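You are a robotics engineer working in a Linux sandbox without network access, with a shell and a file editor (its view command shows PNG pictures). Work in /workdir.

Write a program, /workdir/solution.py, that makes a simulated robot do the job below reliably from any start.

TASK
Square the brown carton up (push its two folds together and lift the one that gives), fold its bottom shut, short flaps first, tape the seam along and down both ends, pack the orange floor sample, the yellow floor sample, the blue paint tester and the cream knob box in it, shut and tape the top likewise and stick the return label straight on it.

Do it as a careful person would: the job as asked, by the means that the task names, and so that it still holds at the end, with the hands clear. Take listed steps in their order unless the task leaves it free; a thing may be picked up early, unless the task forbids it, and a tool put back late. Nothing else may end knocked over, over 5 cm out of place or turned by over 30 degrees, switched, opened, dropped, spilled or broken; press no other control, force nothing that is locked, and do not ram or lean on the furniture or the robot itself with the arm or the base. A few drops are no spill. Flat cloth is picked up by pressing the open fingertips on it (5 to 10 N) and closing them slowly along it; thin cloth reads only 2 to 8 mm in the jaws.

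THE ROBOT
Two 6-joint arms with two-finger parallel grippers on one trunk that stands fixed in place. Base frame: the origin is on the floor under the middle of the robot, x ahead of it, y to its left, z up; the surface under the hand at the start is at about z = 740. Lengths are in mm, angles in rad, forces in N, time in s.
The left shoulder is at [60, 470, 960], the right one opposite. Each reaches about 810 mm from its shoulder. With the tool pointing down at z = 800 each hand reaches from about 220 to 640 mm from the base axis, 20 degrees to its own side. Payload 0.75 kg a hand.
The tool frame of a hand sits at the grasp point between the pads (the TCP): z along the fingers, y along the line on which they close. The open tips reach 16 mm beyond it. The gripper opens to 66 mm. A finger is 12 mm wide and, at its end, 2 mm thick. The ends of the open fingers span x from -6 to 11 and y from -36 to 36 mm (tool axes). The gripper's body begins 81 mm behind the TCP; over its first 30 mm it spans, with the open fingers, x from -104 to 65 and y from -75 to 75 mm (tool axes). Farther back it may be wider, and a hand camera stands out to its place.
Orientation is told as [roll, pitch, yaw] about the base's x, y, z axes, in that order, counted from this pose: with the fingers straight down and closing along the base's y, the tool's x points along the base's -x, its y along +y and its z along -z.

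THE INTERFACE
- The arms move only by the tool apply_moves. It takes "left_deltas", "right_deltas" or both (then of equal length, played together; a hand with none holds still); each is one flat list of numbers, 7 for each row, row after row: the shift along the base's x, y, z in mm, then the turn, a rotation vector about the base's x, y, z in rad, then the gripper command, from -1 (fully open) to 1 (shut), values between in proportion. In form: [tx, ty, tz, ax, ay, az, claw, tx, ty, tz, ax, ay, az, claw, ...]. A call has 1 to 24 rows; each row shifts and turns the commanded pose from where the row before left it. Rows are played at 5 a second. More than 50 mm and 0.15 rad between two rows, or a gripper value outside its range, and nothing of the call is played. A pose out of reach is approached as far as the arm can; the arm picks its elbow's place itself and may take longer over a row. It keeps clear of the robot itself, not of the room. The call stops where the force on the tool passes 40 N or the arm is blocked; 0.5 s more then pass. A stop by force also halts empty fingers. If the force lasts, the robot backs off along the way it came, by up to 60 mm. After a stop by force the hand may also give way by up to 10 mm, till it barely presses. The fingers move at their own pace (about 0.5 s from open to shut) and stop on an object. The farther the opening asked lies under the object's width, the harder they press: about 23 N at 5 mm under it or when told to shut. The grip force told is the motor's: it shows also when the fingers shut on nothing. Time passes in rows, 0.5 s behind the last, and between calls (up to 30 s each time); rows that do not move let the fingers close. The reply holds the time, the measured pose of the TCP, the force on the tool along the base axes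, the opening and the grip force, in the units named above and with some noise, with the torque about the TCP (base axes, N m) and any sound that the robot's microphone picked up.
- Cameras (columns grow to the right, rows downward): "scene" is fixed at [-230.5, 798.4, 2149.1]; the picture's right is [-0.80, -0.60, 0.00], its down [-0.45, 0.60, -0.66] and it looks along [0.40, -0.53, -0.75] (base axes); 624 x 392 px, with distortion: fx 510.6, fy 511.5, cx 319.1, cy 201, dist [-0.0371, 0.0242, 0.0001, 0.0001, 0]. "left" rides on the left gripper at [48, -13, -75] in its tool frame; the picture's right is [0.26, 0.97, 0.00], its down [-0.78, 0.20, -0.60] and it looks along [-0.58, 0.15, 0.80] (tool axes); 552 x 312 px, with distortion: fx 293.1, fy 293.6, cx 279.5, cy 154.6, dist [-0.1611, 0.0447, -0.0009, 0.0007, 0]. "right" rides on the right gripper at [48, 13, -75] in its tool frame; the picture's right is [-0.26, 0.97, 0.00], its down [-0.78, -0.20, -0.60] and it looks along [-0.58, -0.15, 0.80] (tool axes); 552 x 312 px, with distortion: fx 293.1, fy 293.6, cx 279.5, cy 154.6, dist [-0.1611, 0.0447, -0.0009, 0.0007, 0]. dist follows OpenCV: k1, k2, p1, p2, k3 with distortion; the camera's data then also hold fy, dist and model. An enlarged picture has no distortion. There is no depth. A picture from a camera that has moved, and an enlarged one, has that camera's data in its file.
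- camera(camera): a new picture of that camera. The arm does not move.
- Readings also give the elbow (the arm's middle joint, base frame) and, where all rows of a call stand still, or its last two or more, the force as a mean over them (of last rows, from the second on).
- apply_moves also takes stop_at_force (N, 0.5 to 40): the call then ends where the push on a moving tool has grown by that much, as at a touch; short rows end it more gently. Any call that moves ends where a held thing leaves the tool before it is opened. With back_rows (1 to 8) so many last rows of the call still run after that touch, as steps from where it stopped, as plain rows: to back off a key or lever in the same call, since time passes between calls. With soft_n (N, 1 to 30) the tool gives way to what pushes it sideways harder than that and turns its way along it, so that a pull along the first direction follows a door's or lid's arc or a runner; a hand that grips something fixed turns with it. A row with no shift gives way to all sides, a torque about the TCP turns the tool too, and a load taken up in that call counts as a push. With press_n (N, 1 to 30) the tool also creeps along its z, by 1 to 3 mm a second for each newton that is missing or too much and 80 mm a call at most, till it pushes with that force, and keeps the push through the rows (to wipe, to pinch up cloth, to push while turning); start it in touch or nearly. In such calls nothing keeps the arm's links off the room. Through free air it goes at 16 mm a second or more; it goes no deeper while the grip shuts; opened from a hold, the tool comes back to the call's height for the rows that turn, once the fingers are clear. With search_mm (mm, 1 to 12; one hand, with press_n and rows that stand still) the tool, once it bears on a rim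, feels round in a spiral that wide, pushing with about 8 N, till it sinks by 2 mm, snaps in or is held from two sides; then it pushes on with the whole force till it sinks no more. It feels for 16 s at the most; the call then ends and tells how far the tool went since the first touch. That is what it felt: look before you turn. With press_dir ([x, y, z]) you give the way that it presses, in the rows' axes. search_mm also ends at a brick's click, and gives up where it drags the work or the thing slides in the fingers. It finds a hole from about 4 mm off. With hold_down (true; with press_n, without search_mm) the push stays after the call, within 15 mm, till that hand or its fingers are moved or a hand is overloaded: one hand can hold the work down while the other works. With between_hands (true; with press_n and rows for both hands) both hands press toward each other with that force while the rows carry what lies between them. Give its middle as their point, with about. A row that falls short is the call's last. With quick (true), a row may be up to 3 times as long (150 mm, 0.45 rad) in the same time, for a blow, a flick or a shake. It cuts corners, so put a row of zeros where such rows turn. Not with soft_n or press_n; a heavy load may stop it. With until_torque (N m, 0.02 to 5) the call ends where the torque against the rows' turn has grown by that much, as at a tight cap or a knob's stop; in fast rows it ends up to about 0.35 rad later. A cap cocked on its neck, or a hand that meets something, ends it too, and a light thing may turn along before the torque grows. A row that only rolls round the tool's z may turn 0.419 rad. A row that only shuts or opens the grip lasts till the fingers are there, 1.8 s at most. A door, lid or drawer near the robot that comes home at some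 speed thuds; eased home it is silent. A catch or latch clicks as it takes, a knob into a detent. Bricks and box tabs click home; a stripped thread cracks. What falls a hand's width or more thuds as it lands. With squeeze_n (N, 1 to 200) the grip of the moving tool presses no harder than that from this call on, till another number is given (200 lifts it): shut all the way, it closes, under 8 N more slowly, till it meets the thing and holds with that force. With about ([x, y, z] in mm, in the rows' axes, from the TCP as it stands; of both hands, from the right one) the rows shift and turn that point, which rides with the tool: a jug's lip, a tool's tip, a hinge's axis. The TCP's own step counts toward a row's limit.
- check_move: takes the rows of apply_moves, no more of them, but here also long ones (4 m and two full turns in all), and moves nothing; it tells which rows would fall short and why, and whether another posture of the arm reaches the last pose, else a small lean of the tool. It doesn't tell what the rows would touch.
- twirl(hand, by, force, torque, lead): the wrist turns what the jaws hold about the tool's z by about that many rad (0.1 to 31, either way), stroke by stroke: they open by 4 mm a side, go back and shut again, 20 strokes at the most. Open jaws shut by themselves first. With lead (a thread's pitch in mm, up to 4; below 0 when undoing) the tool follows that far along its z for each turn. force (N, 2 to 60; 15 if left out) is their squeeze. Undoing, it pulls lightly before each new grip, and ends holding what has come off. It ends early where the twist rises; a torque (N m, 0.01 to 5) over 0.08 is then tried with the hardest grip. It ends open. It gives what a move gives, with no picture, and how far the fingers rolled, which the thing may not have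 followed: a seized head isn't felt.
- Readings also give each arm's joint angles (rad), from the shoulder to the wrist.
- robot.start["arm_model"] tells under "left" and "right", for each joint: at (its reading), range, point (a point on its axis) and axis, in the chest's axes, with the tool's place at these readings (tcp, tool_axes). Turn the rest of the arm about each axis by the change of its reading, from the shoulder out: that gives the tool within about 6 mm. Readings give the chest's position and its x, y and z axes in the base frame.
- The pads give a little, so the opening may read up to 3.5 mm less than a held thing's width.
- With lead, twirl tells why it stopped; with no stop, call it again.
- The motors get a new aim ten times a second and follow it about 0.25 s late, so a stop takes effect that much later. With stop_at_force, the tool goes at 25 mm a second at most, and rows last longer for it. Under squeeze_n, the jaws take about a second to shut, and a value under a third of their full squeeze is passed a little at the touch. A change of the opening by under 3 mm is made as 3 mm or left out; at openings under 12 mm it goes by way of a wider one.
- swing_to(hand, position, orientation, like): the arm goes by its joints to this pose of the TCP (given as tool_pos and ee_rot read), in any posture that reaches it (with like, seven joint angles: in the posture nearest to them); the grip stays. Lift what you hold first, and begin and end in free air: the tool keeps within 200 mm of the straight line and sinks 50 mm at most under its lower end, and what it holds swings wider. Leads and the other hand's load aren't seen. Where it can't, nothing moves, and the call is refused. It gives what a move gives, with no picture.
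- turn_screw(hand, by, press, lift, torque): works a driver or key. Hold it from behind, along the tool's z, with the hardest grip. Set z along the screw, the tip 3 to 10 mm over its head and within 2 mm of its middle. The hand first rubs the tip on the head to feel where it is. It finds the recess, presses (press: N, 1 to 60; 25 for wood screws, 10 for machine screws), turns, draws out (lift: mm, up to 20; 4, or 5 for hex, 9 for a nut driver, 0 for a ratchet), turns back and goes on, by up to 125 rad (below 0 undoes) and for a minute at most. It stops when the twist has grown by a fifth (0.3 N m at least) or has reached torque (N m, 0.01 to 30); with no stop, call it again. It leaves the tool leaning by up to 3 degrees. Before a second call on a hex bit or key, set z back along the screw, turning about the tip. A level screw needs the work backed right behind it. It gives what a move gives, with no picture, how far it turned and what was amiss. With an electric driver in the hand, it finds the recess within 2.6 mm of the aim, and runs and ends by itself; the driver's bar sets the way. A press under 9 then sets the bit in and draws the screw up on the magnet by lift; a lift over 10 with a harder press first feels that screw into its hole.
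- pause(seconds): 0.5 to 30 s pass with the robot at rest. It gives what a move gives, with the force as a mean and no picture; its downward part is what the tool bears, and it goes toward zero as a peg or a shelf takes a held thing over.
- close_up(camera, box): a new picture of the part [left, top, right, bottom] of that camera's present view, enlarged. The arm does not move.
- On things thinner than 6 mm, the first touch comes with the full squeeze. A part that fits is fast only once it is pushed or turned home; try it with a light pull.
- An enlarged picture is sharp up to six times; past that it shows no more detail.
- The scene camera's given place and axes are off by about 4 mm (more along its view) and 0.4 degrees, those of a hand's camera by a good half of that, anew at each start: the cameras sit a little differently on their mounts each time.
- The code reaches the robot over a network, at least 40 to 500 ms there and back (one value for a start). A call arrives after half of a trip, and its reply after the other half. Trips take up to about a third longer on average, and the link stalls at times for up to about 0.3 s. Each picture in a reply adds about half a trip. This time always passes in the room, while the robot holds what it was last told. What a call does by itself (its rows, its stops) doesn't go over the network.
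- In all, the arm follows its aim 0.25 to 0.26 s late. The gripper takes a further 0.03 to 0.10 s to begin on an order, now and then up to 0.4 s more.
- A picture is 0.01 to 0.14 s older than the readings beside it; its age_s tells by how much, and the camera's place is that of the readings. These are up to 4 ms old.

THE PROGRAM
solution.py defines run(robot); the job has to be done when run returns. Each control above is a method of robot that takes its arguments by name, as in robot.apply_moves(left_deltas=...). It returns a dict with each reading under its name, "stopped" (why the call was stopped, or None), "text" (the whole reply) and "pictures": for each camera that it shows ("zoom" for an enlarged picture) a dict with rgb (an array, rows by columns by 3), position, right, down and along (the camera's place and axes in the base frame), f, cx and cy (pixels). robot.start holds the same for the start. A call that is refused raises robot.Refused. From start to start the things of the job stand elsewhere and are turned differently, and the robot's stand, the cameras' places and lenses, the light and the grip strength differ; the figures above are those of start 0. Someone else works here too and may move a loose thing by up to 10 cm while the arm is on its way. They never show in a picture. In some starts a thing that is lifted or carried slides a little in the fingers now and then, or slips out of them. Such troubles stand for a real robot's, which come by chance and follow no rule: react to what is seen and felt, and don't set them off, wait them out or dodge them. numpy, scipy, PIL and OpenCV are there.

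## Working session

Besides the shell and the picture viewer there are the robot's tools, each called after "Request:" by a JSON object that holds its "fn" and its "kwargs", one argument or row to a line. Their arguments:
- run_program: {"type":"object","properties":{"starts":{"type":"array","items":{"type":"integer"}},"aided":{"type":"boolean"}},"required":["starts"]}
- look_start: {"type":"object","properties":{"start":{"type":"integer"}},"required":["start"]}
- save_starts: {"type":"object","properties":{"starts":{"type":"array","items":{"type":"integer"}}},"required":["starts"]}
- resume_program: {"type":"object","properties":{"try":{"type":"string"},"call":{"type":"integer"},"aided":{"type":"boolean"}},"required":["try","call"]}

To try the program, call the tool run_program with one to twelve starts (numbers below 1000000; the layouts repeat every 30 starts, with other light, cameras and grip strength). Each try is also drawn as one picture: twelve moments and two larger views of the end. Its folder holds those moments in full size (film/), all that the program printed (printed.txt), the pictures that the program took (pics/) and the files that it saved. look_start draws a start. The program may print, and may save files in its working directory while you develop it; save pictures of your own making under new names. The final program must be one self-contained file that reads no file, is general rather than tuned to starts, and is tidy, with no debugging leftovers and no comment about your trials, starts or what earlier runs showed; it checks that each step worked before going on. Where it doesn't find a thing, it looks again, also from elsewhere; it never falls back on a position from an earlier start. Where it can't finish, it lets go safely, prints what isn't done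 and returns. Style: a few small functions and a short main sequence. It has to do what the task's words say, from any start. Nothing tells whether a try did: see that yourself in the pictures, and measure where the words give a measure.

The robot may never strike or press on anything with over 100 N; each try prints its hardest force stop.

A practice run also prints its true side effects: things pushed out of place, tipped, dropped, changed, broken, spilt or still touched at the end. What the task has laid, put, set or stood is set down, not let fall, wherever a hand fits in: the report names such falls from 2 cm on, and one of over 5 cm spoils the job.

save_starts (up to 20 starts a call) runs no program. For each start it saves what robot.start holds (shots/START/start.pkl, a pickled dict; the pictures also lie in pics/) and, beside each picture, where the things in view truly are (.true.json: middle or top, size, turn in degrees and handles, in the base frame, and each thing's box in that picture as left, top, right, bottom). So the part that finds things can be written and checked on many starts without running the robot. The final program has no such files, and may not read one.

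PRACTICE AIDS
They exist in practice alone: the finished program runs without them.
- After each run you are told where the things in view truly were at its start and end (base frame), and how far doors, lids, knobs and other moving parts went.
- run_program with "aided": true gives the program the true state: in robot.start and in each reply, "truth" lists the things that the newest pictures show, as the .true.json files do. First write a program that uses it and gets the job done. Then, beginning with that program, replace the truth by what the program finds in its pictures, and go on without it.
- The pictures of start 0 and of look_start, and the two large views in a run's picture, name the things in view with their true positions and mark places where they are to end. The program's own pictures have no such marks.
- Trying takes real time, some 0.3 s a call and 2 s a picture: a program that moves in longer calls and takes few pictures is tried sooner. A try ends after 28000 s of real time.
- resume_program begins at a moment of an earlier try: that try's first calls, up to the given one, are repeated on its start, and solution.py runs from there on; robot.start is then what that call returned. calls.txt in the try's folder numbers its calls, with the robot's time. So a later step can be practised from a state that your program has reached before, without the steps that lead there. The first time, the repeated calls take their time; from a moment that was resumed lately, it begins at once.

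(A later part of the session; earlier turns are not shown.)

```bash
cd /workdir && cat src/8_tape.py
```

```text
# ---------------------------------------------------------------- the tape gun and the label

HANDLE, ROLLER = np.array([-73, -29, 24.0]), np.array([104, -60.5, 29])
PEEL = shift(-5, 0, 27), shift(-11, 0, 52), shift(-21, 0, 82), shift(-41, 0, 132)
LYING_DROOP, DROOP = 20, 33
GUN_SKEWS = 0, 6, -6, 10, -10, 14, -14, 17, -17


def gun_grasp(droop, handle=HANDLE):
    """The tool's pose in the gun's frame, when the gun has turned by an angle about the pads."""
    return shift(*handle) @ lean(0, 0, 180) @ turn("y", droop) @ shift(z=-11)


class HeldGun(Thing):
    """The tape gun in the jaws; its joint is the angle by which it droops about the pads."""

    def __init__(self, arm):
        super().__init__("tape gun", arm.load.boxes[1:], values=(0, 0, 0, DROOP))
        self.base = arm.pose() @ inverse(gun_grasp(0, [0, 0, 0]))

    def frame(self, droop):
        return turn("y", droop) @ shift(*-HANDLE)

    def shape(self, joints):
        return self.frame(*joints) @ self.boxes


def gun_pose(rim, y, z, swing_by):
    """The gun's pose when it hangs with its roller at this place in the plane of the seam."""
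    return rim @ shift(0, y, z) @ turn("x", -swing_by) @ turn("z", 180) @ turn("y", 90) @ shift(*-ROLLER)


def measure_gun(cell):
    """Sees how far the gun droops in the right hand."""
    arm, others = cell.right, cell.solids()
    held = HeldGun(arm)
    views = [cell.scene_view(corners(held.solids())), cell.hand_view(cell.left), cell.hand_view(arm)]
    poses, outline = [view.pose for view in views], Outline(held.solids(), 5)
    swing(views, held, outline, {3: (5, 75)}, others)
    held.values, _ = refine(views, outline, lambda values: (poses, held.solids(values)), held.values, held.values,
                            [1, 0, 0, 5], (8, 5, 3, 2), others)
    arm.grasp = inverse(held.pose() @ held.frame(held.values[3])) @ arm.pose()
    cell.droop = max(cell.droop, held.values[3])
    return held.values[3]


def take_gun(cell):
    """Takes the gun by its handle, close to the roll, and lifts it till it hangs free."""
    arm = cell.right
    pick_up(cell, arm, cell.gun, [gun_grasp(LYING_DROOP)], GUN_SKEWS, 200)
    arm.grasp = gun_grasp(DROOP)
    cell.go(arm, shift(z=55) @ arm.goal, step=12)
    cell.go(arm, shift(z=210) @ arm.goal, step=25)
    measure_gun(cell)


def hang_gun(cell):
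    """Holds the gun upright beside the carton. If it droops too far, the hand tips over till it slips back."""
    arm, tip = cell.right, 0
    hanging = gun_pose(rim_frame(cell.carton), -220, 40, 0) @ gun_grasp(DROOP)
    for attempt in range(5):
        cell.travel(arm, hanging, step=20)
        droop = measure_gun(cell)
        if droop < DROOP + 7:
            return
        tip = tip + droop - DROOP if attempt else 95 - cell.droop
        cell.go(arm, hanging @ turn("y", -min(tip, 68)), step=12, wait=3)
    raise Trouble("the gun hangs askew")


def put_gun_back(cell):
    """Stands the gun on its nose where it lay, and lowers its handle."""
    arm, gun = cell.right, cell.gun
    arm.contact, handle = TIP, apply(arm.grasp, [0, 0, 11])
    grasp, askew = choose(cell, arm, gun, [gun_grasp(LYING_DROOP, handle)], skews=GUN_SKEWS)
    pose, length = gun.pose() @ askew, ROLLER[0] + 12 - handle[0]
    place = pose @ inverse(grasp)

    def raised(angle):
        sin, cos = sincos(angle)
        return shift(*place[:3, 0] * length * (1 - cos) + [0, 0, length * sin]) @ pose

    slope = max(cell.droop, DROOP) - LYING_DROOP
    arm.grasp = gun_grasp(LYING_DROOP + slope, handle)
    cell.travel(arm, shift(z=110) @ raised(slope), step=20)
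    cell.go(arm, shift(z=25) @ raised(slope), step=20)
    cell.go(arm, *map(raised, np.linspace(slope, 0, 5)), step=10, free=False)
    release(cell, arm, [*place[:2, 3], yaw_of(place)], 30)
    cell.go(arm, shift(z=110) @ pose)


def roller_lag(cell):
    """How far the roller trails its goal: across the seam, along it and upward."""
    arm = cell.right
    return apply(arm.goal - arm.pose(), arm.contact) @ cell.carton.pose()[:3, :3]


def roll(cell, *stations, wait=0):
    """Takes the roller through stations (y, z, swing, push along y and z); tells whether tape was heard to run."""
    arm, rim = cell.right, rim_frame(cell.carton)
    arm.contact = apply(inverse(arm.grasp), ROLLER)
    cell.go(arm, *[gun_pose(rim, *station[:3]) @ arm.grasp for station in stations], step=6, free=False,
            push=[rim[:3, :3] @ [0, *station[3:]] for station in stations], wait=wait)
    if np.linalg.norm(roller_lag(cell)) > 26:
        raise Trouble("the roller left its track")
    return bool(re.search(r"\brip\b", cell.reply["text"]))


def start_tape(cell):
    """Presses the tape's end on the carton's right end and rolls up that wall."""
    arm, rim = cell.right, rim_frame(cell.carton)
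    for press in (7, 8, 9):
        hang_gun(cell)
        cell.settle({arm: gun_pose(rim, -143, -32, -52) @ arm.grasp}, step=20)
        heard = roll(cell, (-125, -32, -52, 0, 0), (-125, -32, -52, press, 0), wait=3)
        if roll(cell, (-125, -10, -52, press, 0)) or heard:
            roll(cell, (-125, 14, -52, press, 0), wait=2)
            return
        roll(cell, (-160, -10, -45, 0, 0))
    raise Trouble("the tape does not take")


def run_tape(cell):
    """Rolls the gun along the seam, while the left hand makes way and then holds the carton again."""
    left, rim = cell.left, rim_frame(cell.carton)
    roll(cell, (-125, 18, -48, 2, 1), (-124, 29, -35, 0, 1))
    clear = 29 + np.clip(roller_lag(cell)[2], 0, 12)
    roll(cell, (-122, clear, -30, 0, 1), (-102, clear, -10, 1, 1))
    onset = -102 + np.clip(roller_lag(cell)[1], 0, 14)
    roll(cell, (onset, clear - 2, -8, 1, 1), (onset, 18.5, -5, 1, -8), wait=2)
    roll(cell, (15, 18.5, 0, 1, -8))
    cell.go(left, shift(z=25) @ left.goal, push=[0, 0, 0], step=8)
    left.opening, hold = 0, rim @ tip_at([55, 65, 6.5], lean(-150, 42))
    cell.go(left, rim @ tip_at([75, 115, 50], lean(-150, 42)))
    roll(cell, (85, 18.5, 10, 1, -8))
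    cell.go(left, shift(z=25) @ hold)
    cell.go(left, hold, push=[0, 0, -16], step=5, free=False)
    roll(cell, (106, 18.5, 20, 1, -7))


def end_tape(cell):
    """Takes the roller round the left corner and down that end, pressing harder until the tape is heard to run."""
    arm, rim = cell.right, rim_frame(cell.carton)
    level = max((68, 64, 60, 56, 52), key=lambda by: min(joint_room(posture(RIGHT, gun_pose(rim, 138, -35, by) @ arm.grasp)), 10))
    roll(cell, (124, 18.5, 32, 0, -6))
    roll(cell, (136, 17, 45, 0, 0), (141, 3, level, 0, 0))
    roll(cell, (141, -np.clip(roller_lag(cell)[2], 0, 10), level, 0, 0))
    y = 133
    for z in (4, -14, -32):
        while not roll(cell, (y, z, level, -4, 0), wait=1) and y > 112 and z != -14:
            y -= 5
        y -= 1


def draw_off(cell):
    """Draws the gun away from the carton, which cuts the tape, and then the hand that holds the flaps."""
    (left, right), rim = cell.arms, rim_frame(cell.carton)
    _, y, z = apply(inverse(rim) @ right.pose() @ inverse(right.grasp), ROLLER)
    way = [(y, 60, 0)] if z > 12 or abs(y) < 100 else np.array([(148, z, 45), (180, -10, 25), (185, 50, 5)]) * [np.sign(y), 1, np.sign(y)]
    cell.go(right, *[gun_pose(rim, *station) @ right.grasp for station in way], push=[0, 0, 0], step=6)
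    cell.go(left, shift(z=25) @ left.goal, push=[0, 0, 0], step=8)
    cell.go(left, shift(-20, 120, 40) @ left.goal)
    cell.travel(left, rest_pose(left))
    cell.go(right, *[gun_pose(rim, y, 130, 0) @ right.grasp for y in (min(way[-1][0], 150), -220)])


def tape_shows(cell):
    """For each length of the strip, from the right end to the left, whether it is more orange than the card beside it."""
    rim, solids = rim_frame(cell.carton), cell.carton.solids()
    track = [(-114, -27), (-114, -6), *[(y, 7.5) for y in np.linspace(-101, 101, 12)], (114, -6), (114, -27)]
    points = apply(rim, grid((-15, -9, 9, 15, -42, -34, 34, 42), [0], [0]) + np.insert(track, 0, 0, axis=1)[:, None])
    shows = np.zeros(len(track), bool)
    for attempt, arm in product(range(2), cell.arms):
        if not shows.all():
            view = look(cell, arm, apply(rim, [0, 80 * arm.side, 0]), 270, attempt, rim[:3, :3] @ [0, 0.7 * arm.side, 0.7])
            tones = np.log(view.at(cv2.blur(view.rgb, (3, 3)), view.project(points)) + 6.0) @ [1, 0, -1]
            clear = view.shows(points.reshape(-1, 3), solids).reshape(-1, 8).all(1)
            shows |= clear & (np.median(tones[:, :4], 1) - np.median(tones[:, 4:], 1) > 0.25)
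    return shows


def stick_label(cell):
    """Peels the label off its feeder by its free end and lays it on the near flap, far end first."""
    (left, right), rim = cell.arms, rim_frame(cell.carton)

    def room(grasp):
        way = [cell.label.pose() @ pose for pose in (grasp @ shift(z=-40), grasp, *PEEL @ grasp)]
        return min(cell.room(right, way, [cell.label], 22), 18)

    grasps = [tip_at([-46, 0, 73], lean(azimuth, tilt, 90)) for azimuth in (0, -8, 8, -16, 16, -25, 25, 35) for tilt in (68, 60, 52)]
    grasp, pinch = hover(cell, right, cell.label, sorted(grasps, key=room, reverse=True))
    cell.settle({right: shift(z=8) @ pinch @ shift(z=-40)})
    cell.settle({right: pinch}, step=6)
    cell.grip({right: 0})
    cell.go(right, *[cell.label.pose() @ peel @ grasp for peel in PEEL], step=8)

    def over(y, z):
        return rim @ tip_at([-36, y, 6.5 + z], lean(90 + np.degrees(np.arctan2(grasp[1, 2], grasp[0, 2])), 66, 90))

    cell.travel(right, over(-30, 130), step=15)
    cell.settle({right: over(-28, 75)})
    cell.go(right, over(-30, 55), over(-35, 40), over(-40, 25), over(-43, 12), over(-44, 3), step=4, free=False)
    left.opening, hold = 0, rim @ tip_at([-36, 20, 6.5], lean(-90, 30))
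    cell.travel(left, shift(z=60) @ hold)
    cell.go(left, shift(z=8) @ hold)
    cell.go(left, hold, push=[0, 0, -8], step=4, free=False)
    cell.grip({right: 14})
    cell.go(right, over(-52, 8), over(-70, 10), step=3)
    cell.go(right, over(-130, 60))
    cell.go(left, shift(z=15) @ hold, push=[0, 0, 0])
    left.opening = 48
    for y in (45, 15, -15, -45):
        spot = rim @ tip_at([-36, y, 6.5], lean(-90, 30))
        cell.go(left, shift(z=15) @ spot)
        cell.go(left, spot, push=[0, 0, -8], step=5, free=False)
        cell.go(left, shift(z=15) @ spot, push=[0, 0, 0])
    cell.go(left, shift(z=70) @ spot)


def label_shows(cell):
    """Whether the label is seen to lie straight on the carton's top."""
    label = Thing("label", [upright(0, 0, 114, 76, 0, 0.6)], colour="white", turning=45, values=(-36, 0, 90))
    label.base = rim_frame(cell.carton) @ shift(z=6.5)
    views = [look(cell, arm, label.pose()[:3, 3], 260, side=(0, 0, 1)) for arm in cell.arms]
    fit = likeness(views, label, 40, 30, cell.solids())
    return fit > 0.7 and abs(label.values[2] - 90) < 10
```

```bash
cd /workdir && cat src/1_poses.py src/4_arms.py
```

```text
"""Erects a flat carton, tapes its bottom, packs four things in it, tapes its top and labels it.

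Lengths are in mm, angles in degrees, forces in N; a pose is a 4 x 4 matrix.
"""
import re
from contextlib import suppress
from copy import copy
from itertools import islice, product

import cv2
import numpy as np
from scipy.spatial.transform import Rotation

LEFT, RIGHT = HANDS = "left", "right"
SIDE = {LEFT: 1, RIGHT: -1}
TABLE = 740.0
OPEN = 66.0


class Trouble(Exception):
    """Something did not work."""


# ---------------------------------------------------------------- poses

def shift(x=0.0, y=0.0, z=0.0):
    pose = np.eye(4)
    pose[:3, 3] = x, y, z
    return pose


def turn(axis, degrees):
    i, j = {"x": (1, 2), "y": (2, 0), "z": (0, 1)}[axis]
    c, s = np.cos(np.radians(degrees)), np.sin(np.radians(degrees))
    pose = np.eye(4)
    pose[i, i], pose[i, j], pose[j, i], pose[j, j] = c, -s, s, c
    return pose


def sincos(degrees):
    return np.sin(np.radians(degrees)), np.cos(np.radians(degrees))


def pose_of(position, rotation):
    pose = shift(*position)
    pose[:3, :3] = rotation
    return pose


def on_table(x, y, yaw):
    return shift(x, y, TABLE) @ turn("z", yaw)


def yaw_of(pose):
    return np.degrees(np.arctan2(pose[1, 0], pose[0, 0]))


def inverse(pose):
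    return pose_of(-pose[:3, :3].T @ pose[:3, 3], pose[:3, :3].T)


def apply(pose, points):
    return np.asarray(points, float) @ pose[:3, :3].T + pose[:3, 3]


def step_between(a, b):
    """Shift and rotation vector (rad), in the base's axes, that lead from pose a to pose b."""
    return np.r_[b[:3, 3] - a[:3, 3], Rotation.from_matrix(b[:3, :3] @ a[:3, :3].T).as_rotvec()]


def stepped(pose, step):
    return pose_of(pose[:3, 3] + step[:3], Rotation.from_rotvec(step[3:]).as_matrix() @ pose[:3, :3])


def nudge(values):
    """The pose of a small shift (mm) and turn (degrees)."""
    return pose_of(values[:3], Rotation.from_rotvec(values[3:], degrees=True).as_matrix())


def lean(azimuth, tilt, roll=0.0):
    """Fingers tilted from straight down toward an azimuth; with no roll they are side by side."""
    return turn("z", azimuth) @ turn("y", 180 - tilt) @ turn("z", roll)


def tip_at(point, attitude, side=0.0):
    """Tool pose that puts the fingertips' middle, or the spot `side` mm along their line, on a point."""
    return shift(*point) @ attitude @ shift(-2, -side, -16)


# ---------------------------------------------------------------- kinematics

UPPER_ARM, FOREARM, WRIST, CRANK = 305.85, 300.0, 199.8, 11.22
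JOINT_LOW = np.array([-168, -98, 8, -168, -99, -167])
JOINT_HIGH = np.array([168, 64, 172, 168, 120, 167])
FRICTION_LAG = np.array([0.17, 0.55, 0.4, 0.2, 0.22, 0.2])
STIFFNESS = np.array([78, 250, 240, 30, 85, 20]) * 1000


def shoulder(hand):
    return np.array([60, 470 * SIDE[hand], 960.0])


def links(hand, q):
    """Poses of the upper arm, the forearm and the tool at these joint angles."""
    upper = shift(*shoulder(hand)) @ turn("z", q[0]) @ turn("y", q[1] + CRANK)
    fore = upper @ shift(z=UPPER_ARM) @ turn("y", q[2] - CRANK) @ turn("z", q[3])
    return upper, fore, fore @ shift(z=FOREARM) @ turn("y", q[4]) @ turn("z", q[5]) @ shift(z=WRIST)


def posture(hand, pose, near=None):
    """Joint angles for a tool pose, with the wrist bent forward or as in a posture nearby."""
    w = apply(pose, [0, 0, -WRIST]) - shoulder(hand)
    d = min(np.linalg.norm(w), UPPER_ARM + FOREARM - 1e-6)
    bend = 180 - np.degrees(np.arccos((UPPER_ARM**2 + FOREARM**2 - d * d) / (2 * UPPER_ARM * FOREARM)))
    rise = np.arccos((UPPER_ARM**2 + d * d - FOREARM**2) / (2 * UPPER_ARM * d))
    q0, q1 = np.degrees([np.arctan2(w[1], w[0]), np.arctan2(np.hypot(w[0], w[1]), w[2]) - rise])
    m = (turn("z", q0) @ turn("y", q1 + bend)).T @ pose
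    wrist = np.arctan2(m[1, 2], m[0, 2]), np.arccos(np.clip(m[2, 2], -1, 1)), np.arctan2(m[2, 1], -m[2, 0])
    q = np.array([q0, q1 - CRANK, bend + CRANK, *np.degrees(wrist)])
    flipped = np.r_[q[:3], q[3] % 360 - 180, -q[4], q[5] % 360 - 180]
    return q if near is None or np.abs(q - near).sum() <= np.abs(flipped - near).sum() else flipped


def deflection(hand, q, force, point):
    """Degrees by which the joints' aims must lead for a point of the tool to exert a force."""
    if not np.any(force):
        return np.zeros(6)
    spots = np.array([apply(links(hand, q + np.degrees(1e-4) * way)[2], point) for way in np.eye(7, 6)])
    return np.degrees((spots[:6] - spots[6]) @ force / 1e-4 / STIFFNESS)


def joint_room(q):
    """Degrees to the nearest joint limit; a nearly straight elbow or wrist counts as one."""
    return min((q - JOINT_LOW).min(), (JOINT_HIGH - q).min(), q[2] - CRANK - 12, q[4] - 4)


# ---------------------------------------------------------------- the arms

TIP = np.array([2, 0, 16.0])


class Arm:
    """One soft arm: what it reads, how far its joints read amiss, where it is meant to be, what it holds."""

    def __init__(self, hand, start):
        self.hand, self.side, self.reading = hand, SIDE[hand], start
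        self.offset = np.zeros(6)
        self.mount = inverse(self.told()) @ View(start["pictures"][hand]).pose
        self.opening, self.contact = OPEN, TIP
        self.load, self.grasp = None, np.eye(4)
        self.outline = Outline(self.solids(self.joints()), 20)
        self.resume()

    def told(self):
        rotation = Rotation.from_euler("xyz", self.reading[self.hand + "_ee_rot"]).as_matrix()
        return pose_of(self.reading[self.hand + "_tool_pos"], rotation) @ turn("y", 180)

    def joints(self):
        q = np.degrees(self.reading[self.hand + "_joint angles"])[[0, 1, 3, 4, 5, 6]]
        return q * [-self.side, 1, 1, -self.side, 1, -self.side] + self.offset

    def correction(self, q, offset):
        """What turns a pose as read at these joint readings into the true one."""
        return links(self.hand, q + offset)[2] @ inverse(links(self.hand, q)[2])

    def pose(self):
        return self.correction(self.joints() - self.offset, self.offset) @ self.told()

    def set_offset(self, offset):
        q = posture(self.hand, self.goal)
        self.goal, self.offset = links(self.hand, q - self.offset + offset)[2], offset

    def width(self):
        return self.reading[self.hand + "_gripper_width"]

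    def held(self):
        """The solids of its load, in the tool's frame."""
        return inverse(self.grasp) @ self.load.boxes if self.load else np.zeros((0, 4, 4))

    def solids(self, q, opening=None):
        return arm_solids(self.hand, q, hand_solids(self.hand, self.opening if opening is None else opening))

    def resume(self):
        """Takes the present pose for the goal, as the robot does after a stop."""
        self.goal, self.command = self.pose(), self.told()
        self.lead, self.force = np.zeros(6), np.zeros(3)

    def make_up(self):
        """Lets the next rows make up for what the hand is off its goal."""
        self.command = stepped(self.command, step_between(self.goal, self.pose()))

    def rows(self, poses, forces):
        """Rows for a path, each joint led by its friction lag and by its give under the loads."""
        q, rows, self.trail = posture(self.hand, self.goal, self.joints()), [], []
        for pose, force in zip(poses, forces):
            before, q = q, posture(self.hand, pose, q)
            self.lead = np.clip(self.lead + 4 * (q - before), -FRICTION_LAG, FRICTION_LAG)
            give = deflection(self.hand, q, force, self.contact)
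            if self.load:
                give += deflection(self.hand, q, [0, 0, self.load.weight], self.held()[:, :3, 3].mean(0))
            aim = np.clip(q - self.offset + self.lead + give, JOINT_LOW, JOINT_HIGH)
            row = step_between(self.command, links(self.hand, aim)[2])
            row /= max(1, np.linalg.norm(row[:3]) / 49, np.linalg.norm(row[3:]) / 0.148)
            rows += [*row, 1 - 2 * self.opening / OPEN]
            self.command, self.goal, self.force = stepped(self.command, row), pose, force
            self.trail.append((self.command, pose))
        return [float(value) for value in rows]

    def clearance(self, postures, obstacles, opening=None):
        """At each posture, the least gap between the obstacles and the arm with what it holds."""
        gripper = hand_solids(self.hand, opening or max(self.opening, self.width()))
        load = samples(self.held(), 20) if self.load and not opening else np.zeros((0, 3))
        result = []
        for q in postures:
            points = np.r_[self.outline.on(arm_solids(self.hand, q, gripper))[0], apply(links(self.hand, q)[2], load)]
            rough = gaps(points[::8], obstacles).min(1)
            result.append(gaps(points, obstacles[rough < rough.min() + 60]).min())
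        return np.array(result)


def rest_pose(arm):
    return tip_at([300, 400 * arm.side, 1060], lean(0, 20))


class Cell:
    """The robot and what is known of the things before it."""

    def __init__(self, robot):
        self.robot, self.reply = robot, robot.start
        self.arms = self.left, self.right = [Arm(hand, robot.start) for hand in HANDS]
        self.carton, self.things, self.unexplored, self.reserved = Carton(), [], [BENCH], WORK_AREA
        self.label, self.gun, *self.goods = make_things()
        self.droop = 0
        self.wall = min(-610, corners(self.right.solids(self.right.joints()))[:, 1].min() - 40)
        self.scene, self.errors = View(robot.start["pictures"]["scene"]), np.zeros((5, 6))

    def solids(self, but=()):
        """Of the things that lie on the bench."""
        but = [*but, self.left.load, self.right.load]
        return np.array([solid for thing in self.things if thing not in but for solid in thing.solids()]).reshape(-1, 4, 4)

    def fixtures(self, but=()):
        return np.array([FURNITURE[1], block([-200, self.wall - 100, 500], [950, self.wall, 1800]),
                         *self.unexplored, *self.solids(but)])

    def obstacles(self, arm, but=()):
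        other = self.right if arm is self.left else self.left
        return np.array([FURNITURE[0], *self.fixtures(but), *other.solids(other.joints()), *other.pose() @ other.held()])

    def take(self, reply):
        self.reply = self.left.reading = self.right.reading = reply

    def move(self, paths, step=30.0, free=True, wait=0, push=None, **options):
        """Takes each arm through its poses. `free` says that they end touching nothing firm; `push` gives for
        an arm the force that it exerts at each pose, or at all of them. Tells whether a sought touch came."""
        forces = {arm: np.broadcast_to((push or {}).get(arm, arm.force), (len(paths[arm]), 3)) for arm in paths}
        poses, pushes = {arm: [arm.goal] for arm in paths}, {arm: [arm.force] for arm in paths}
        for i, targets in enumerate(zip(*paths.values())):
            steps = {arm: step_between(poses[arm][-1], target) for arm, target in zip(paths, targets)}
            count = 1 + int(max(max(np.linalg.norm(s[:3]) / step, np.linalg.norm(s[3:]) / 0.11,
                                    np.linalg.norm(forces[arm][i] - pushes[arm][-1]) / 2.5) for arm, s in steps.items()))
            for arm in paths:
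                poses[arm] += [stepped(poses[arm][-1], steps[arm] * (k + 1) / count) for k in range(count)]
                pushes[arm] += list(np.linspace(pushes[arm][-1], forces[arm][i], count + 1)[1:])
        for arm in paths:
            poses[arm], pushes[arm] = (rows[arm][1:] + rows[arm][-1:] * wait for rows in (poses, pushes))
        if self.play(poses, pushes, options):
            return True
        for arm in paths if free else ():
            arm.make_up()
        return False

    def play(self, poses, pushes, options):
        """Plays a row for each pose, and goes on where a row fell a little short. Tells whether a sought touch came."""
        done = 0
        while done < max(map(len, poses.values())):
            deltas = {arm.hand + "_deltas": arm.rows(poses[arm][done:done + 24], pushes[arm][done:done + 24]) for arm in poses}
            try:
                self.take(self.robot.apply_moves(**deltas, **options))
            except self.robot.Refused as refusal:
                self.reply = {**self.reply, "stopped": str(refusal)}
            row, short = min(re.findall(r"\(row (\d+): [^\n]*?short by ([\d.]+) mm", self.reply["text"]), default=(24, 0))
            if self.reply["stopped"] or float(short) > 20:
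                for arm in poses:
                    arm.resume()
                if self.reply["stopped"] and "stop_at_force" in options:
                    return True
                raise Trouble(f"a move was stopped ({self.reply['stopped'] or 'out of reach'})")
            for arm in poses if short else ():
                arm.command, arm.goal = arm.trail[int(row) - 1]
                arm.make_up()
            done += int(row)
        return False

    def go(self, arm, *poses, push=None, **options):
        return self.move({arm: list(poses)}, push=None if push is None else {arm: push}, **options)

    def settle(self, poses, step=30.0):
        """Takes arms to poses in free air and corrects until the readings agree."""
        for _ in range(3):
            self.move({arm: [pose] for arm, pose in poses.items()}, step=step)
            if max(np.linalg.norm((arm.pose() - pose)[:3, 3]) for arm, pose in poses.items()) < 1.5:
                break

    def grip(self, openings, **options):
        for arm, opening in openings.items():
            arm.opening = opening
        self.move({arm: [arm.goal] for arm in openings}, wait=3, free=False, **options)

    def room(self, arm, poses, but=(), opening=None):
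        """The least of the gaps (mm) and of the joints' rooms (half degrees) at these poses."""
        postures = [posture(arm.hand, pose) for pose in poses]
        joints = 2 * min(map(joint_room, postures))
        return joints if joints < 0 else min(joints, arm.clearance(postures, self.fixtures(but), opening).min())

    def routes(self, arm, pose, but=()):
        """Ways by the joints to a pose, the most direct first, each with the mm by which it comes too near anything."""
        obstacles, ends = self.obstacles(arm, but), (arm.goal, pose)
        rooms = arm.clearance([posture(arm.hand, end) for end in ends], obstacles)
        for via in ([], [rest_pose(arm)]):
            for lifts in (0, 0), (0, 80), (80, 0), (80, 80), (0, 180), (180, 0), (180, 180), (280, 280):
                first, last = (shift(z=0.7 * lift) @ end @ shift(z=-0.3 * lift) for lift, end in zip(lifts, ends))
                stops = ([posture(arm.hand, stop, arm.joints()) for stop in (arm.goal, first)]
                         + [posture(arm.hand, stop) for stop in (*via, last, pose)])
                way = [q for a, b in zip(stops, stops[1:])
                       for q in np.linspace(a, b, int(np.ceil(np.abs(b - a) / [3, 3, 4, 6, 5, 6]).max()) + 1)[1:]]
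                path = np.array([*(links(arm.hand, q)[2] for q in way), pose])
                need = np.min([np.minimum(room - 3 + 0.15 * np.linalg.norm((path - end)[:, :3, 3], axis=1), 25)
                               for room, end in zip(rooms, ends)], 0)
                if all(np.abs(q - np.clip(q, JOINT_LOW, JOINT_HIGH)).max() < 8 and q[2] > CRANK + 1 for q in stops[2 - bool(lifts[0]):]):
                    yield path, np.max(need[:-1] - arm.clearance(way, obstacles), initial=0)

    def travel(self, arm, pose, but=(), step=36.0):
        best, lack = None, 12
        for path, short in self.routes(arm, pose, but):
            if short < lack:
                best, lack = path, short
            if lack == 0:
                break
        if best is None:
            raise Trouble(f"the {arm.hand} hand has no free way")
        self.go(arm, *best, step=step)

    def view(self, picture, arm=None):
        """A picture of the scene camera, or of the one on an arm, with its true pose."""
        blockers = np.concatenate([one.solids(one.joints(), one.width())[:12 if one is arm else None] for one in self.arms])
        view = View(picture)
        view.arm, view.joints = arm, arm and arm.joints() - arm.offset
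        view.pose = self.camera_pose(view, self.errors)
        view.blockers = inverse(view.pose) @ blockers
        return view

    def camera_pose(self, view, errors):
        """`errors` holds in five rows each arm's joint offsets, each hand camera's error and the scene camera's."""
        if view.arm is None:
            return self.scene.pose @ nudge(errors[4]) @ inverse(self.scene.pose) @ view.told
        k = self.arms.index(view.arm)
        return view.arm.correction(view.joints, errors[k]) @ view.told @ nudge(errors[2 + k])

    def hand_view(self, arm):
        return self.view(self.robot.camera(camera=arm.hand)["pictures"][arm.hand], arm)

    def scene_view(self, points):
        """An enlarged picture of the part of the scene that holds these points."""
        pixels = np.clip(self.scene.project(points), 0, self.scene.size - 1)
        box = [*np.maximum(pixels.min(0) - 12, 0), *np.minimum(pixels.max(0) + 12, self.scene.size)]
        return self.view(self.robot.close_up(camera="scene", box=[int(edge) for edge in box])["pictures"]["zoom"])

    def viewpoints(self, arm, target, distance, steepness=0.55, side=(0, 0, 1)):
        """Free poses, the easiest first, from which the hand's camera sees a point past the fingers, from one side."""
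        sight = arm.mount[:3, :3] @ [0, -0.15, 0.99]
        attitudes = [lean(*angles) for angles in grid(range(-180, 180, 30), (0, 25, 50, 75), range(-135, 181, 45))]
        poses = [shift(*target) @ attitude @ shift(*-arm.mount[:3, 3] - distance * sight)
                 for attitude in attitudes if attitude[:3, :3] @ sight @ side < -steepness]
        easy, obstacles = posture(arm.hand, rest_pose(arm)), self.obstacles(arm)
        options = [(posture(arm.hand, pose), pose) for pose in poses if 200 < pose[0, 3] < 620]
        for q, pose in sorted(options, key=lambda option: np.abs((option[0] - easy) * [2, 1, 1, 1, 1, 0.5]).sum()):
            if joint_room(q) > 10 and arm.clearance([q], obstacles) > 45:
                yield pose
```

```bash
cd /workdir && cat src/2_solids.py src/3_sight.py
```

```text
# ---------------------------------------------------------------- solids: boxes, each a pose scaled to the unit cube

def block(low, high):
    low, high = np.array(low, float), np.array(high, float)
    return shift(*(low + high) / 2) @ np.diag([*np.abs(high - low) / 2, 1])


def upright(x, y, length, width, low, high):
    return block([x - length / 2, y - width / 2, low], [x + length / 2, y + width / 2, high])


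def halves(solids):
    return np.linalg.norm(solids[:, :3, :3], axis=1)


def corners(solids):
    signs = np.array([[x, y, z, 1] for x in (-1, 1) for y in (-1, 1) for z in (-1, 1)])
    return (signs @ solids.transpose(0, 2, 1))[..., :3].reshape(-1, 3)


def gaps(points, solids):
    """The distance of each point from each solid; below zero inside."""
    half = halves(solids)[:, None]
    outside = np.abs((points - solids[:, None, :3, 3]) @ (solids[:, :3, :3] / half)) - half
    return np.linalg.norm(np.maximum(outside, 0), axis=2) + np.minimum(outside.max(2), 0)


def hidden(points, eye, solids, margin):
    """Which points the solids, grown by a margin, hide from an eye."""
    inverses = np.linalg.inv(solids)
    half = 1 + margin / halves(solids)[:, None]
    start = (inverses[:, :3, :3] @ eye + inverses[:, :3, 3])[:, None]
    ray = (points - eye) @ inverses[:, :3, :3].transpose(0, 2, 1) + 1e-9
    one, other = (-half - start) / ray, (half - start) / ray
    enter, leave = np.minimum(one, other).max(2), np.maximum(one, other).min(2)
    return ((enter < leave) & (enter > 0) & (enter < 1 - 1.5 / np.linalg.norm(points - eye, axis=1))).any(0)


class Outline:
    """Samples along the edges of solids, but for flush joints. A round solid has rings on its top instead,
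    for which `rounds` gives the shares of its width."""

    def __init__(self, solids, spacing, rounds=()):
        owners, places = [], []
        for number, half in enumerate(halves(solids)):
            if number in rounds:
                count = int(np.pi * half[0] / spacing) * 2
                pairs = [[[*np.multiply(share, sincos(360 * k / count + ahead)), 1] for ahead in (0, 2)]
                         for share in rounds[number] for k in range(count)]
            else:
                pairs = [[np.roll([along + ahead / half[axis], a, b], axis) for ahead in (0, 1)]
                         for axis in np.flatnonzero(half > 5) for a in (-1, 1) for b in (-1, 1)
                         for along in np.linspace(-1, 1, 2 * max(2, int(2 * half[axis] / spacing)) + 1)[1::2]]
            owners += [number] * len(pairs)
            places += pairs
        self.owners, self.places = np.array(owners), np.array(places).transpose(1, 0, 2)
        keep = (gaps(self.on(solids)[0], solids) < 0.4).sum(0) == 1
        self.owners, self.places = self.owners[keep], self.places[:, keep]

    def on(self, solids):
        """The samples, and for each a point a little further along its edge."""
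        return np.einsum("nij,knj->kni", solids[self.owners, :3, :3], self.places) + solids[self.owners, :3, 3]


def samples(solids, spacing):
    return Outline(solids, spacing).on(solids)[0]


def apart(solids, others):
    return gaps(samples(solids, 12), others).min()


def hand_solids(hand, opening):
    """The gripper in its tool frame: twelve slices of the fingers, then rail, body and cameras."""
    solids = []
    for front, back in ((16, 8), (8, -4), (-4, -20), (-20, -38), (-38, -55), (-55, -81)):
        flare = min((16 - (front + back) / 2) / 71, 1)
        solids += [block([-4 - 18 * flare, side * opening / 2, front],
                         [8 + 19 * flare, side * (opening / 2 + 2 + 26 * flare), back]) for side in (1, -1)]
    return np.array(solids + [upright(-5, 0, 60, 150, -105, -81), upright(0, 0, 70, 70, -215, -105),
                              upright(-85, 0, 46, 44, -140, -83), upright(-50, 0, 40, 44, -140, -115),
                              upright(50, -13 * SIDE[hand], 30, 28, -92, -62)])


def arm_solids(hand, q, gripper):
    upper, fore, tool = links(hand, q)
    return np.array([*tool @ gripper, fore @ upright(0, 0, 56, 56, 0, FOREARM),
                     upper @ upright(0, 0, 70, 70, 0, UPPER_ARM)])


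FURNITURE = np.array([block([250, -900, 700], [950, 600, TABLE]), block([-200, -700, 500], [175, 700, 822])])
BENCH = block([260, -560, TABLE], [790, 400, TABLE + 75])


# ---------------------------------------------------------------- the things

class Thing:
    """Boxes that follow from a few values: x, y and yaw on a base, then the angles of any joints."""

    def __init__(self, name, boxes=(), rounds=(), colour=None, turning=90, weight=0.8, values=(0, 0, 0)):
        self.name, self.boxes, self.rounds, self.colour, self.turning = name, np.array(boxes), rounds, colour, turning
        self.weight, self.values, self.base = weight, np.array(values, float), shift(z=TABLE)

    def shape(self, joints):
        return self.boxes

    def pose(self, values=None):
        x, y, yaw = (self.values if values is None else values)[:3]
        return self.base @ shift(x, y) @ turn("z", yaw)

    def solids(self, values=None):
        return self.pose(values) @ self.shape((self.values if values is None else values)[3:])


class Carton(Thing):
    """The carton: x runs across the seam, y along it. Lying, its open end faces -x; standing, upward.

    Its joints are the angle between its walls, then the near, right, far and left flap of that end.
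    """

    def __init__(self):
        super().__init__("carton", values=(0, 0, 0, 2, 0, 0, 0, 0))
        self.pitch, self.sealed = 0, False

    def shape(self, joints):
        wall, *flaps = joints
        sin, cos = sincos(wall)
        solids, corner = [], turn("y", self.pitch) @ turn("z", -90) @ shift(-110 - 80 * cos, 0, -80 * sin)
        for k, flap in enumerate(flaps):
            length, hinge, bend = (160, 47, 180 - wall) if k % 2 else (220, 50.5, wall)
            solids += [corner @ block([0, -hinge, -3], [length, hinge, 0])]
            solids += [corner @ shift(y=end * hinge) @ turn("x", end * angle)
                       @ block([3, 0, -3], [length - 3, end * 80, 0]) for end, angle in ((-1, flap), (1, 90 * self.sealed))]
            corner = corner @ shift(length) @ turn("y", -bend)
        return shift(z=self.height(wall)) @ np.array(solids)

    def height(self, wall=90):
        """Of its middle above the table."""
        return (53.5 if self.sealed else 130.5) if self.pitch else 3 + 80 * sincos(wall)[0]


def make_things():
    """The label on its feeder, the tape gun (hub, roll, roller, handle) and the goods, as they are packed."""
    return [Thing("label", [upright(0, 0, 114, 76, 74.4, 75), upright(30, 0, 110, 117, 0, 72.5)], (), "white", 60),
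            Thing("tape gun", [upright(0, 0, 74.5, 74.5, 50, 55), upright(0, 0, 107, 107, 5, 54),
                               upright(103, -59.5, 23, 23, 3, 55), upright(-124, -27, 130, 18, 10, 46)], {0: [1], 1: [1], 2: [1]}, "red", weight=3),
            Thing("orange sample", [upright(0, 0, 100, 50, 0, 20)], (), "orange"),
            Thing("yellow sample", [upright(0, 0, 120, 48, 0, 20)], (), "yellow"),
            Thing("knob box", [upright(0, 0, 70, 45, 0, 38)], (), "white"),
            Thing("paint tester", [upright(0, 0, 54, 54, 0, 41)], {0: [0.83, 1]}, "blue", 0)]


# ---------------------------------------------------------------- pictures

def grid(*axes):
    return np.stack(np.meshgrid(*axes, indexing="ij"), -1).reshape(-1, len(axes))


def span(reach, step):
    return np.arange(-(reach // step), reach // step + 1) * step


def normals_of(pixels):
    tangent = pixels[1] - pixels[0]
    return tangent[..., ::-1] * [1, -1] / (np.linalg.norm(tangent, axis=-1, keepdims=True) + 1e-9)


def contrast(slopes, normals):
    """How clearly an edge with these normals shows in the colour slopes."""
    across = ((slopes[..., :3] * normals[..., :1] + slopes[..., 3:] * normals[..., 1:])**2).sum(-1)
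    return np.maximum(np.sqrt(across) - 1.5 * np.sqrt(np.abs((slopes**2).sum(-1) - across)), 0)


class View:
    """A picture with its camera, and the parts of the robot that stand in its way."""

    def __init__(self, picture):
        axes = np.column_stack([picture["right"], picture["down"], picture["along"]])
        self.pose = self.told = pose_of(picture["position"], Rotation.from_matrix(axes).as_matrix())
        self.rgb, self.blockers = np.array(picture["rgb"]), np.zeros((0, 4, 4))
        self.focus = np.array([picture["f"], picture.get("fy", picture["f"])])
        self.centre = np.array([picture["cx"], picture["cy"]])
        self.bend = picture.get("dist", np.zeros(5))
        self.size = np.array(self.rgb.shape[1::-1])
        tone = cv2.GaussianBlur(np.log(self.rgb.astype(np.float32) + 25), (0, 0), 0.7)
        self.slopes = np.dstack([cv2.Sobel(tone, -1, 1, 0), cv2.Sobel(tone, -1, 0, 1)]) / 8

    def project(self, points, pose=None):
        local = apply(inverse(self.pose if pose is None else pose), points)
        depth = np.maximum(local[..., 2], 1)
        x, y = np.clip(local[..., 0] / depth, -3, 3), np.clip(local[..., 1] / depth, -3, 3)
        k1, k2, p1, p2, k3 = self.bend
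        r = x * x + y * y
        return self.centre + self.focus * np.stack([x * k + 2 * p1 * x * y + p2 * (r + 2 * x * x),
                                                    y * k + 2 * p2 * x * y + p1 * (r + 2 * y * y)], -1)

    def scale(self, point):
        """Pixels to the millimetre."""
        return self.focus[0] / np.linalg.norm(point - self.pose[:3, 3])

    def frames(self, pixels):
        return ((pixels > 3) & (pixels < self.size - 4)).all(-1)

    def shows(self, points, solids=()):
        seen = self.frames(self.project(points))
        for obstacles, margin in ((self.pose @ self.blockers, 2.0), (solids, -0.2)):
            if len(obstacles) and seen.any():
                seen[seen] = ~hidden(points[seen], self.pose[:3, 3], obstacles, margin)
        return seen

    def at(self, image, pixels):
        columns, rows = np.moveaxis(np.clip(np.rint(pixels), 0, self.size - 1).astype(int), -1, 0)
        return image[rows, columns]

    def edges(self, slack):
        """For eight directions, how surely an edge runs within some pixels: from 0 to 1."""
        strength = [contrast(self.slopes, np.float32(sincos(90 - 22.5 * k))) for k in range(8)]
        wide = cv2.dilate(np.dstack(strength), np.ones((2 * int(slack) + 1,) * 2, np.uint8))
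        wide = cv2.GaussianBlur(wide, (0, 0), 0.5 + slack / 3)
        return wide / (wide + 0.04)

    def support(self, edges, pixels):
        """How much better than chance rows of projected samples lie on edges."""
        normals = normals_of(pixels)
        bins = np.rint(np.arctan2(normals[..., 1], normals[..., 0]) * 8 / np.pi).astype(int) % 8
        columns, rows = np.moveaxis(np.clip(np.rint(pixels[0]), 0, self.size - 1).astype(int), -1, 0)
        return ((edges[rows, columns, bins] - 0.2) * self.frames(pixels[0])).sum(-1)

    def match(self, points, solids, reach):
        """The samples in sight, their normals, the nearest clear edge point along each, and its weight."""
        seen = self.shows(points[0], solids)
        pixels = self.project(points[:, seen])
        normals, steps = normals_of(pixels), span(reach + 1, 0.5)
        if not seen.any():
            return seen, normals, pixels[0], np.zeros(0)
        line = pixels[0][:, None] + steps[:, None] * normals[:, None]
        lines = np.float32([line + k * normals[:, None, ::-1] * [1, -1] for k in (-1.5, 0, 1.5)])
        profile = sum(contrast(cv2.remap(self.slopes, one, None, cv2.INTER_LINEAR), normals[:, None]) for one in lines) / 3
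        before, here, after = profile[:, :-2], profile[:, 1:-1], profile[:, 2:]
        clear = here / (here + 0.06) * (here >= before) * (here > after) * (here > 0.012)
        best = np.arange(len(line)), (clear * np.exp(-(steps[1:-1] / reach)**2)).argmax(1)
        peak = (after - before) / (2 * (2 * here - before - after) + 1e-6)
        offset = steps[1:-1][best[1]] + 0.5 * np.clip(peak[best], -1, 1)
        return seen, normals, pixels[0] + offset[:, None] * normals, clear[best]

    def tints(self, points):
        """Redness, yellowness and brightness at points, each against the table's; NaN where it is black."""
        image = cv2.GaussianBlur(self.rgb.astype(np.float32), (0, 0), 0.8) + 8
        pixels = self.project(grid(range(300, 760, 10), range(-600, 400, 10), [TABLE]))
        wood = self.at(image, pixels[self.frames(pixels)])
        wood = wood[(wood[:, 0] > 1.25 * wood[:, 2]) & (wood[:, 0] > 58)]
        pixels = self.project(points)
        logs = np.log(self.at(image, pixels) / (np.median(wood, 0) if len(wood) > 30 else [172, 129, 90]))
        logs[~self.frames(pixels) | (logs.max(-1) < -1)] = np.nan
        red, green, blue = np.moveaxis(logs, -1, 0)
        return red - green, green - blue, green


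COLOURS = {"white": lambda red, yellow, light: (abs(red + 0.28) < 0.14) & (yellow < -0.13) & (light > 0.15),
           "red": lambda red, yellow, light: (red > 0.45) & (yellow < 0.12),
           "blue": lambda red, yellow, light: red < -0.43,
           "yellow": lambda red, yellow, light: (yellow > 0.18) & (red < 0.03),
           "orange": lambda red, yellow, light: (red + 0.3 * np.maximum(light, 0) > 0.13) & (yellow > -0.1)}


def coloured(views, colour, points, solids=()):
    """For each point, the share of the views in which it has a colour."""
    votes, voters = 0.0, 0.3
    for view in views:
        tints = view.tints(points)
        seen = np.isfinite(tints[0])
        if len(solids):
            seen &= ~hidden(points, view.pose[:3, 3], solids, 4.0)
        votes, voters = votes + (seen & COLOURS[colour](*tints)), voters + seen
    return votes / voters


# ---------------------------------------------------------------- fitting things to pictures

def solve(views, matches, outline, model, values, prior, spread, tolerance):
    """One robust Gauss-Newton step; the model gives the cameras' poses and the solids for its values."""
    def misfit(trial):
        poses, solids = model(trial)
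        points = outline.on(solids)[0]
        return np.concatenate([((view.project(points[seen], pose) - targets) * normals).sum(1)
                               for view, pose, (seen, normals, targets, _) in zip(views, poses, matches)])

    errors, ways = misfit(values), np.diag(spread)[spread > 0]
    slopes = np.array([(misfit(values + 1e-3 * way) - errors) / 1e-3 for way in ways])
    weighted = slopes * np.concatenate([match[3] for match in matches]) / (1 + (errors / tolerance)**2)
    pull = (values - prior)[spread > 0] / spread[spread > 0]
    return values - np.linalg.solve(weighted @ slopes.T + np.eye(len(ways)), weighted @ errors + pull) @ ways


def refine(views, outline, model, values, prior, spread, reaches, others=()):
    """Draws a model onto the nearest edges; gives its values and the share of its outline that lies on one."""
    for reach in reaches:
        poses, solids = model(values)
        for view, pose in zip(views, poses):
            view.pose = pose
        matches = [view.match(outline.on(solids), np.array([*solids, *others]), reach) for view in views]
        values = solve(views, matches, outline, model, values, prior, np.array(spread, float), reach / 3)
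    weights = np.concatenate([match[3] for match in matches])
    return values, (weights > 0).sum() / (len(weights) + 5)


def sweep(views, thing, outline, reach, yaws, step, others):
    """The values, on a grid of places and yaws, at which a thing's outline fits the views best."""
    moves = grid(span(reach, step), span(reach, step), [0])
    edges = [view.edges(0.6 * step * view.scale(thing.pose()[:3, 3])) for view in views]
    best = -np.inf, thing.values
    for yaw in yaws:
        values = np.r_[thing.values[:2], thing.values[2] + yaw, thing.values[3:]]
        solids, scores = thing.solids(values), 0
        points = outline.on(solids)
        for view, edge in zip(views, edges):
            seen = points[:, None, view.shows(points[0], np.array([*solids, *others]))]
            scores += view.support(edge, view.project(seen + (moves @ thing.base[:3, :3].T)[:, None]))
        values[:2] += moves[scores.argmax(), :2]
        best = max(best, (scores.max(), values), key=lambda entry: entry[0])
    return best[1]


def swing(views, thing, outline, joints, others):
    """Sets each joint, within its (low, high) range, to the angle that fits the views best."""
    edges = [view.edges(2 * view.scale(thing.pose()[:3, 3])) for view in views]

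    def score(values):
        solids = thing.solids(values)
        points = outline.on(solids)
        return sum(view.support(edge, view.project(points[:, view.shows(points[0], np.array([*solids, *others]))]))
                   for view, edge in zip(views, edges))

    for k, (low, high) in joints.items():
        thing.values = max((np.r_[thing.values[:k], angle, thing.values[k + 1:]]
                            for angle in np.arange(low, high + 1, 3)), key=score)


def locate(views, thing, reach, turning, joints=None, others=(), step=5):
    """Fits a thing to the views, starting from its present values, and tells how well it fits (0 to 1)."""
    joints = joints or {}
    size = np.linalg.norm(corners(thing.solids()) - thing.pose()[:3, 3], axis=1).max()
    pace = 1.4 * np.degrees(step / size)
    for _ in range(2 if joints else 1):
        outline = Outline(thing.solids(), size / 9, thing.rounds)
        thing.values = sweep(views, thing, outline, reach, span(turning, pace), step, others)
        if joints:
            swing(views, thing, outline, joints, others)
    thing.values = sweep(views, thing, outline, 1.5 * step, span(min(turning, pace), pace / 2), step / 3, others)
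    spread = [10, 10, 10 if turning else 0] + [10 * (k in joints) for k in range(3, len(thing.values))]
    poses, outline = [view.pose for view in views], Outline(thing.solids(), size / 25, thing.rounds)
    thing.values, fit = refine(views, outline, lambda values: (poses, thing.solids(values)), thing.values,
                               thing.values, spread, (step + 1, 4, 3, 2, 1.5), others)
    return fit


def align(view, solids):
    """Turns and shifts a camera of unsure pose until it sees solids where they are."""
    outline, edges, start = Outline(solids, 8), view.edges(1), view.pose
    points = outline.on(solids)[:, ::2]
    points, moves = points[:, view.shows(points[0], solids)], grid(span(36, 2), span(36, 2))
    scores = {roll: view.support(edges, view.project(points, start @ turn("z", roll))[:, None] + moves[:, None])
              for roll in span(6, 2)}
    roll = max(scores, key=lambda angle: scores[angle].max())
    right, down = np.degrees(moves[scores[roll].argmax()] / view.focus)
    return refine([view], outline, lambda values: ([start @ nudge(values)], solids), np.array([0, 0, 0, down, -right, roll]),
                  np.zeros(6), [12, 12, 12, 4, 4, 4], (8, 6, 5, 4, 3, 2, 1.5))[1]
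```

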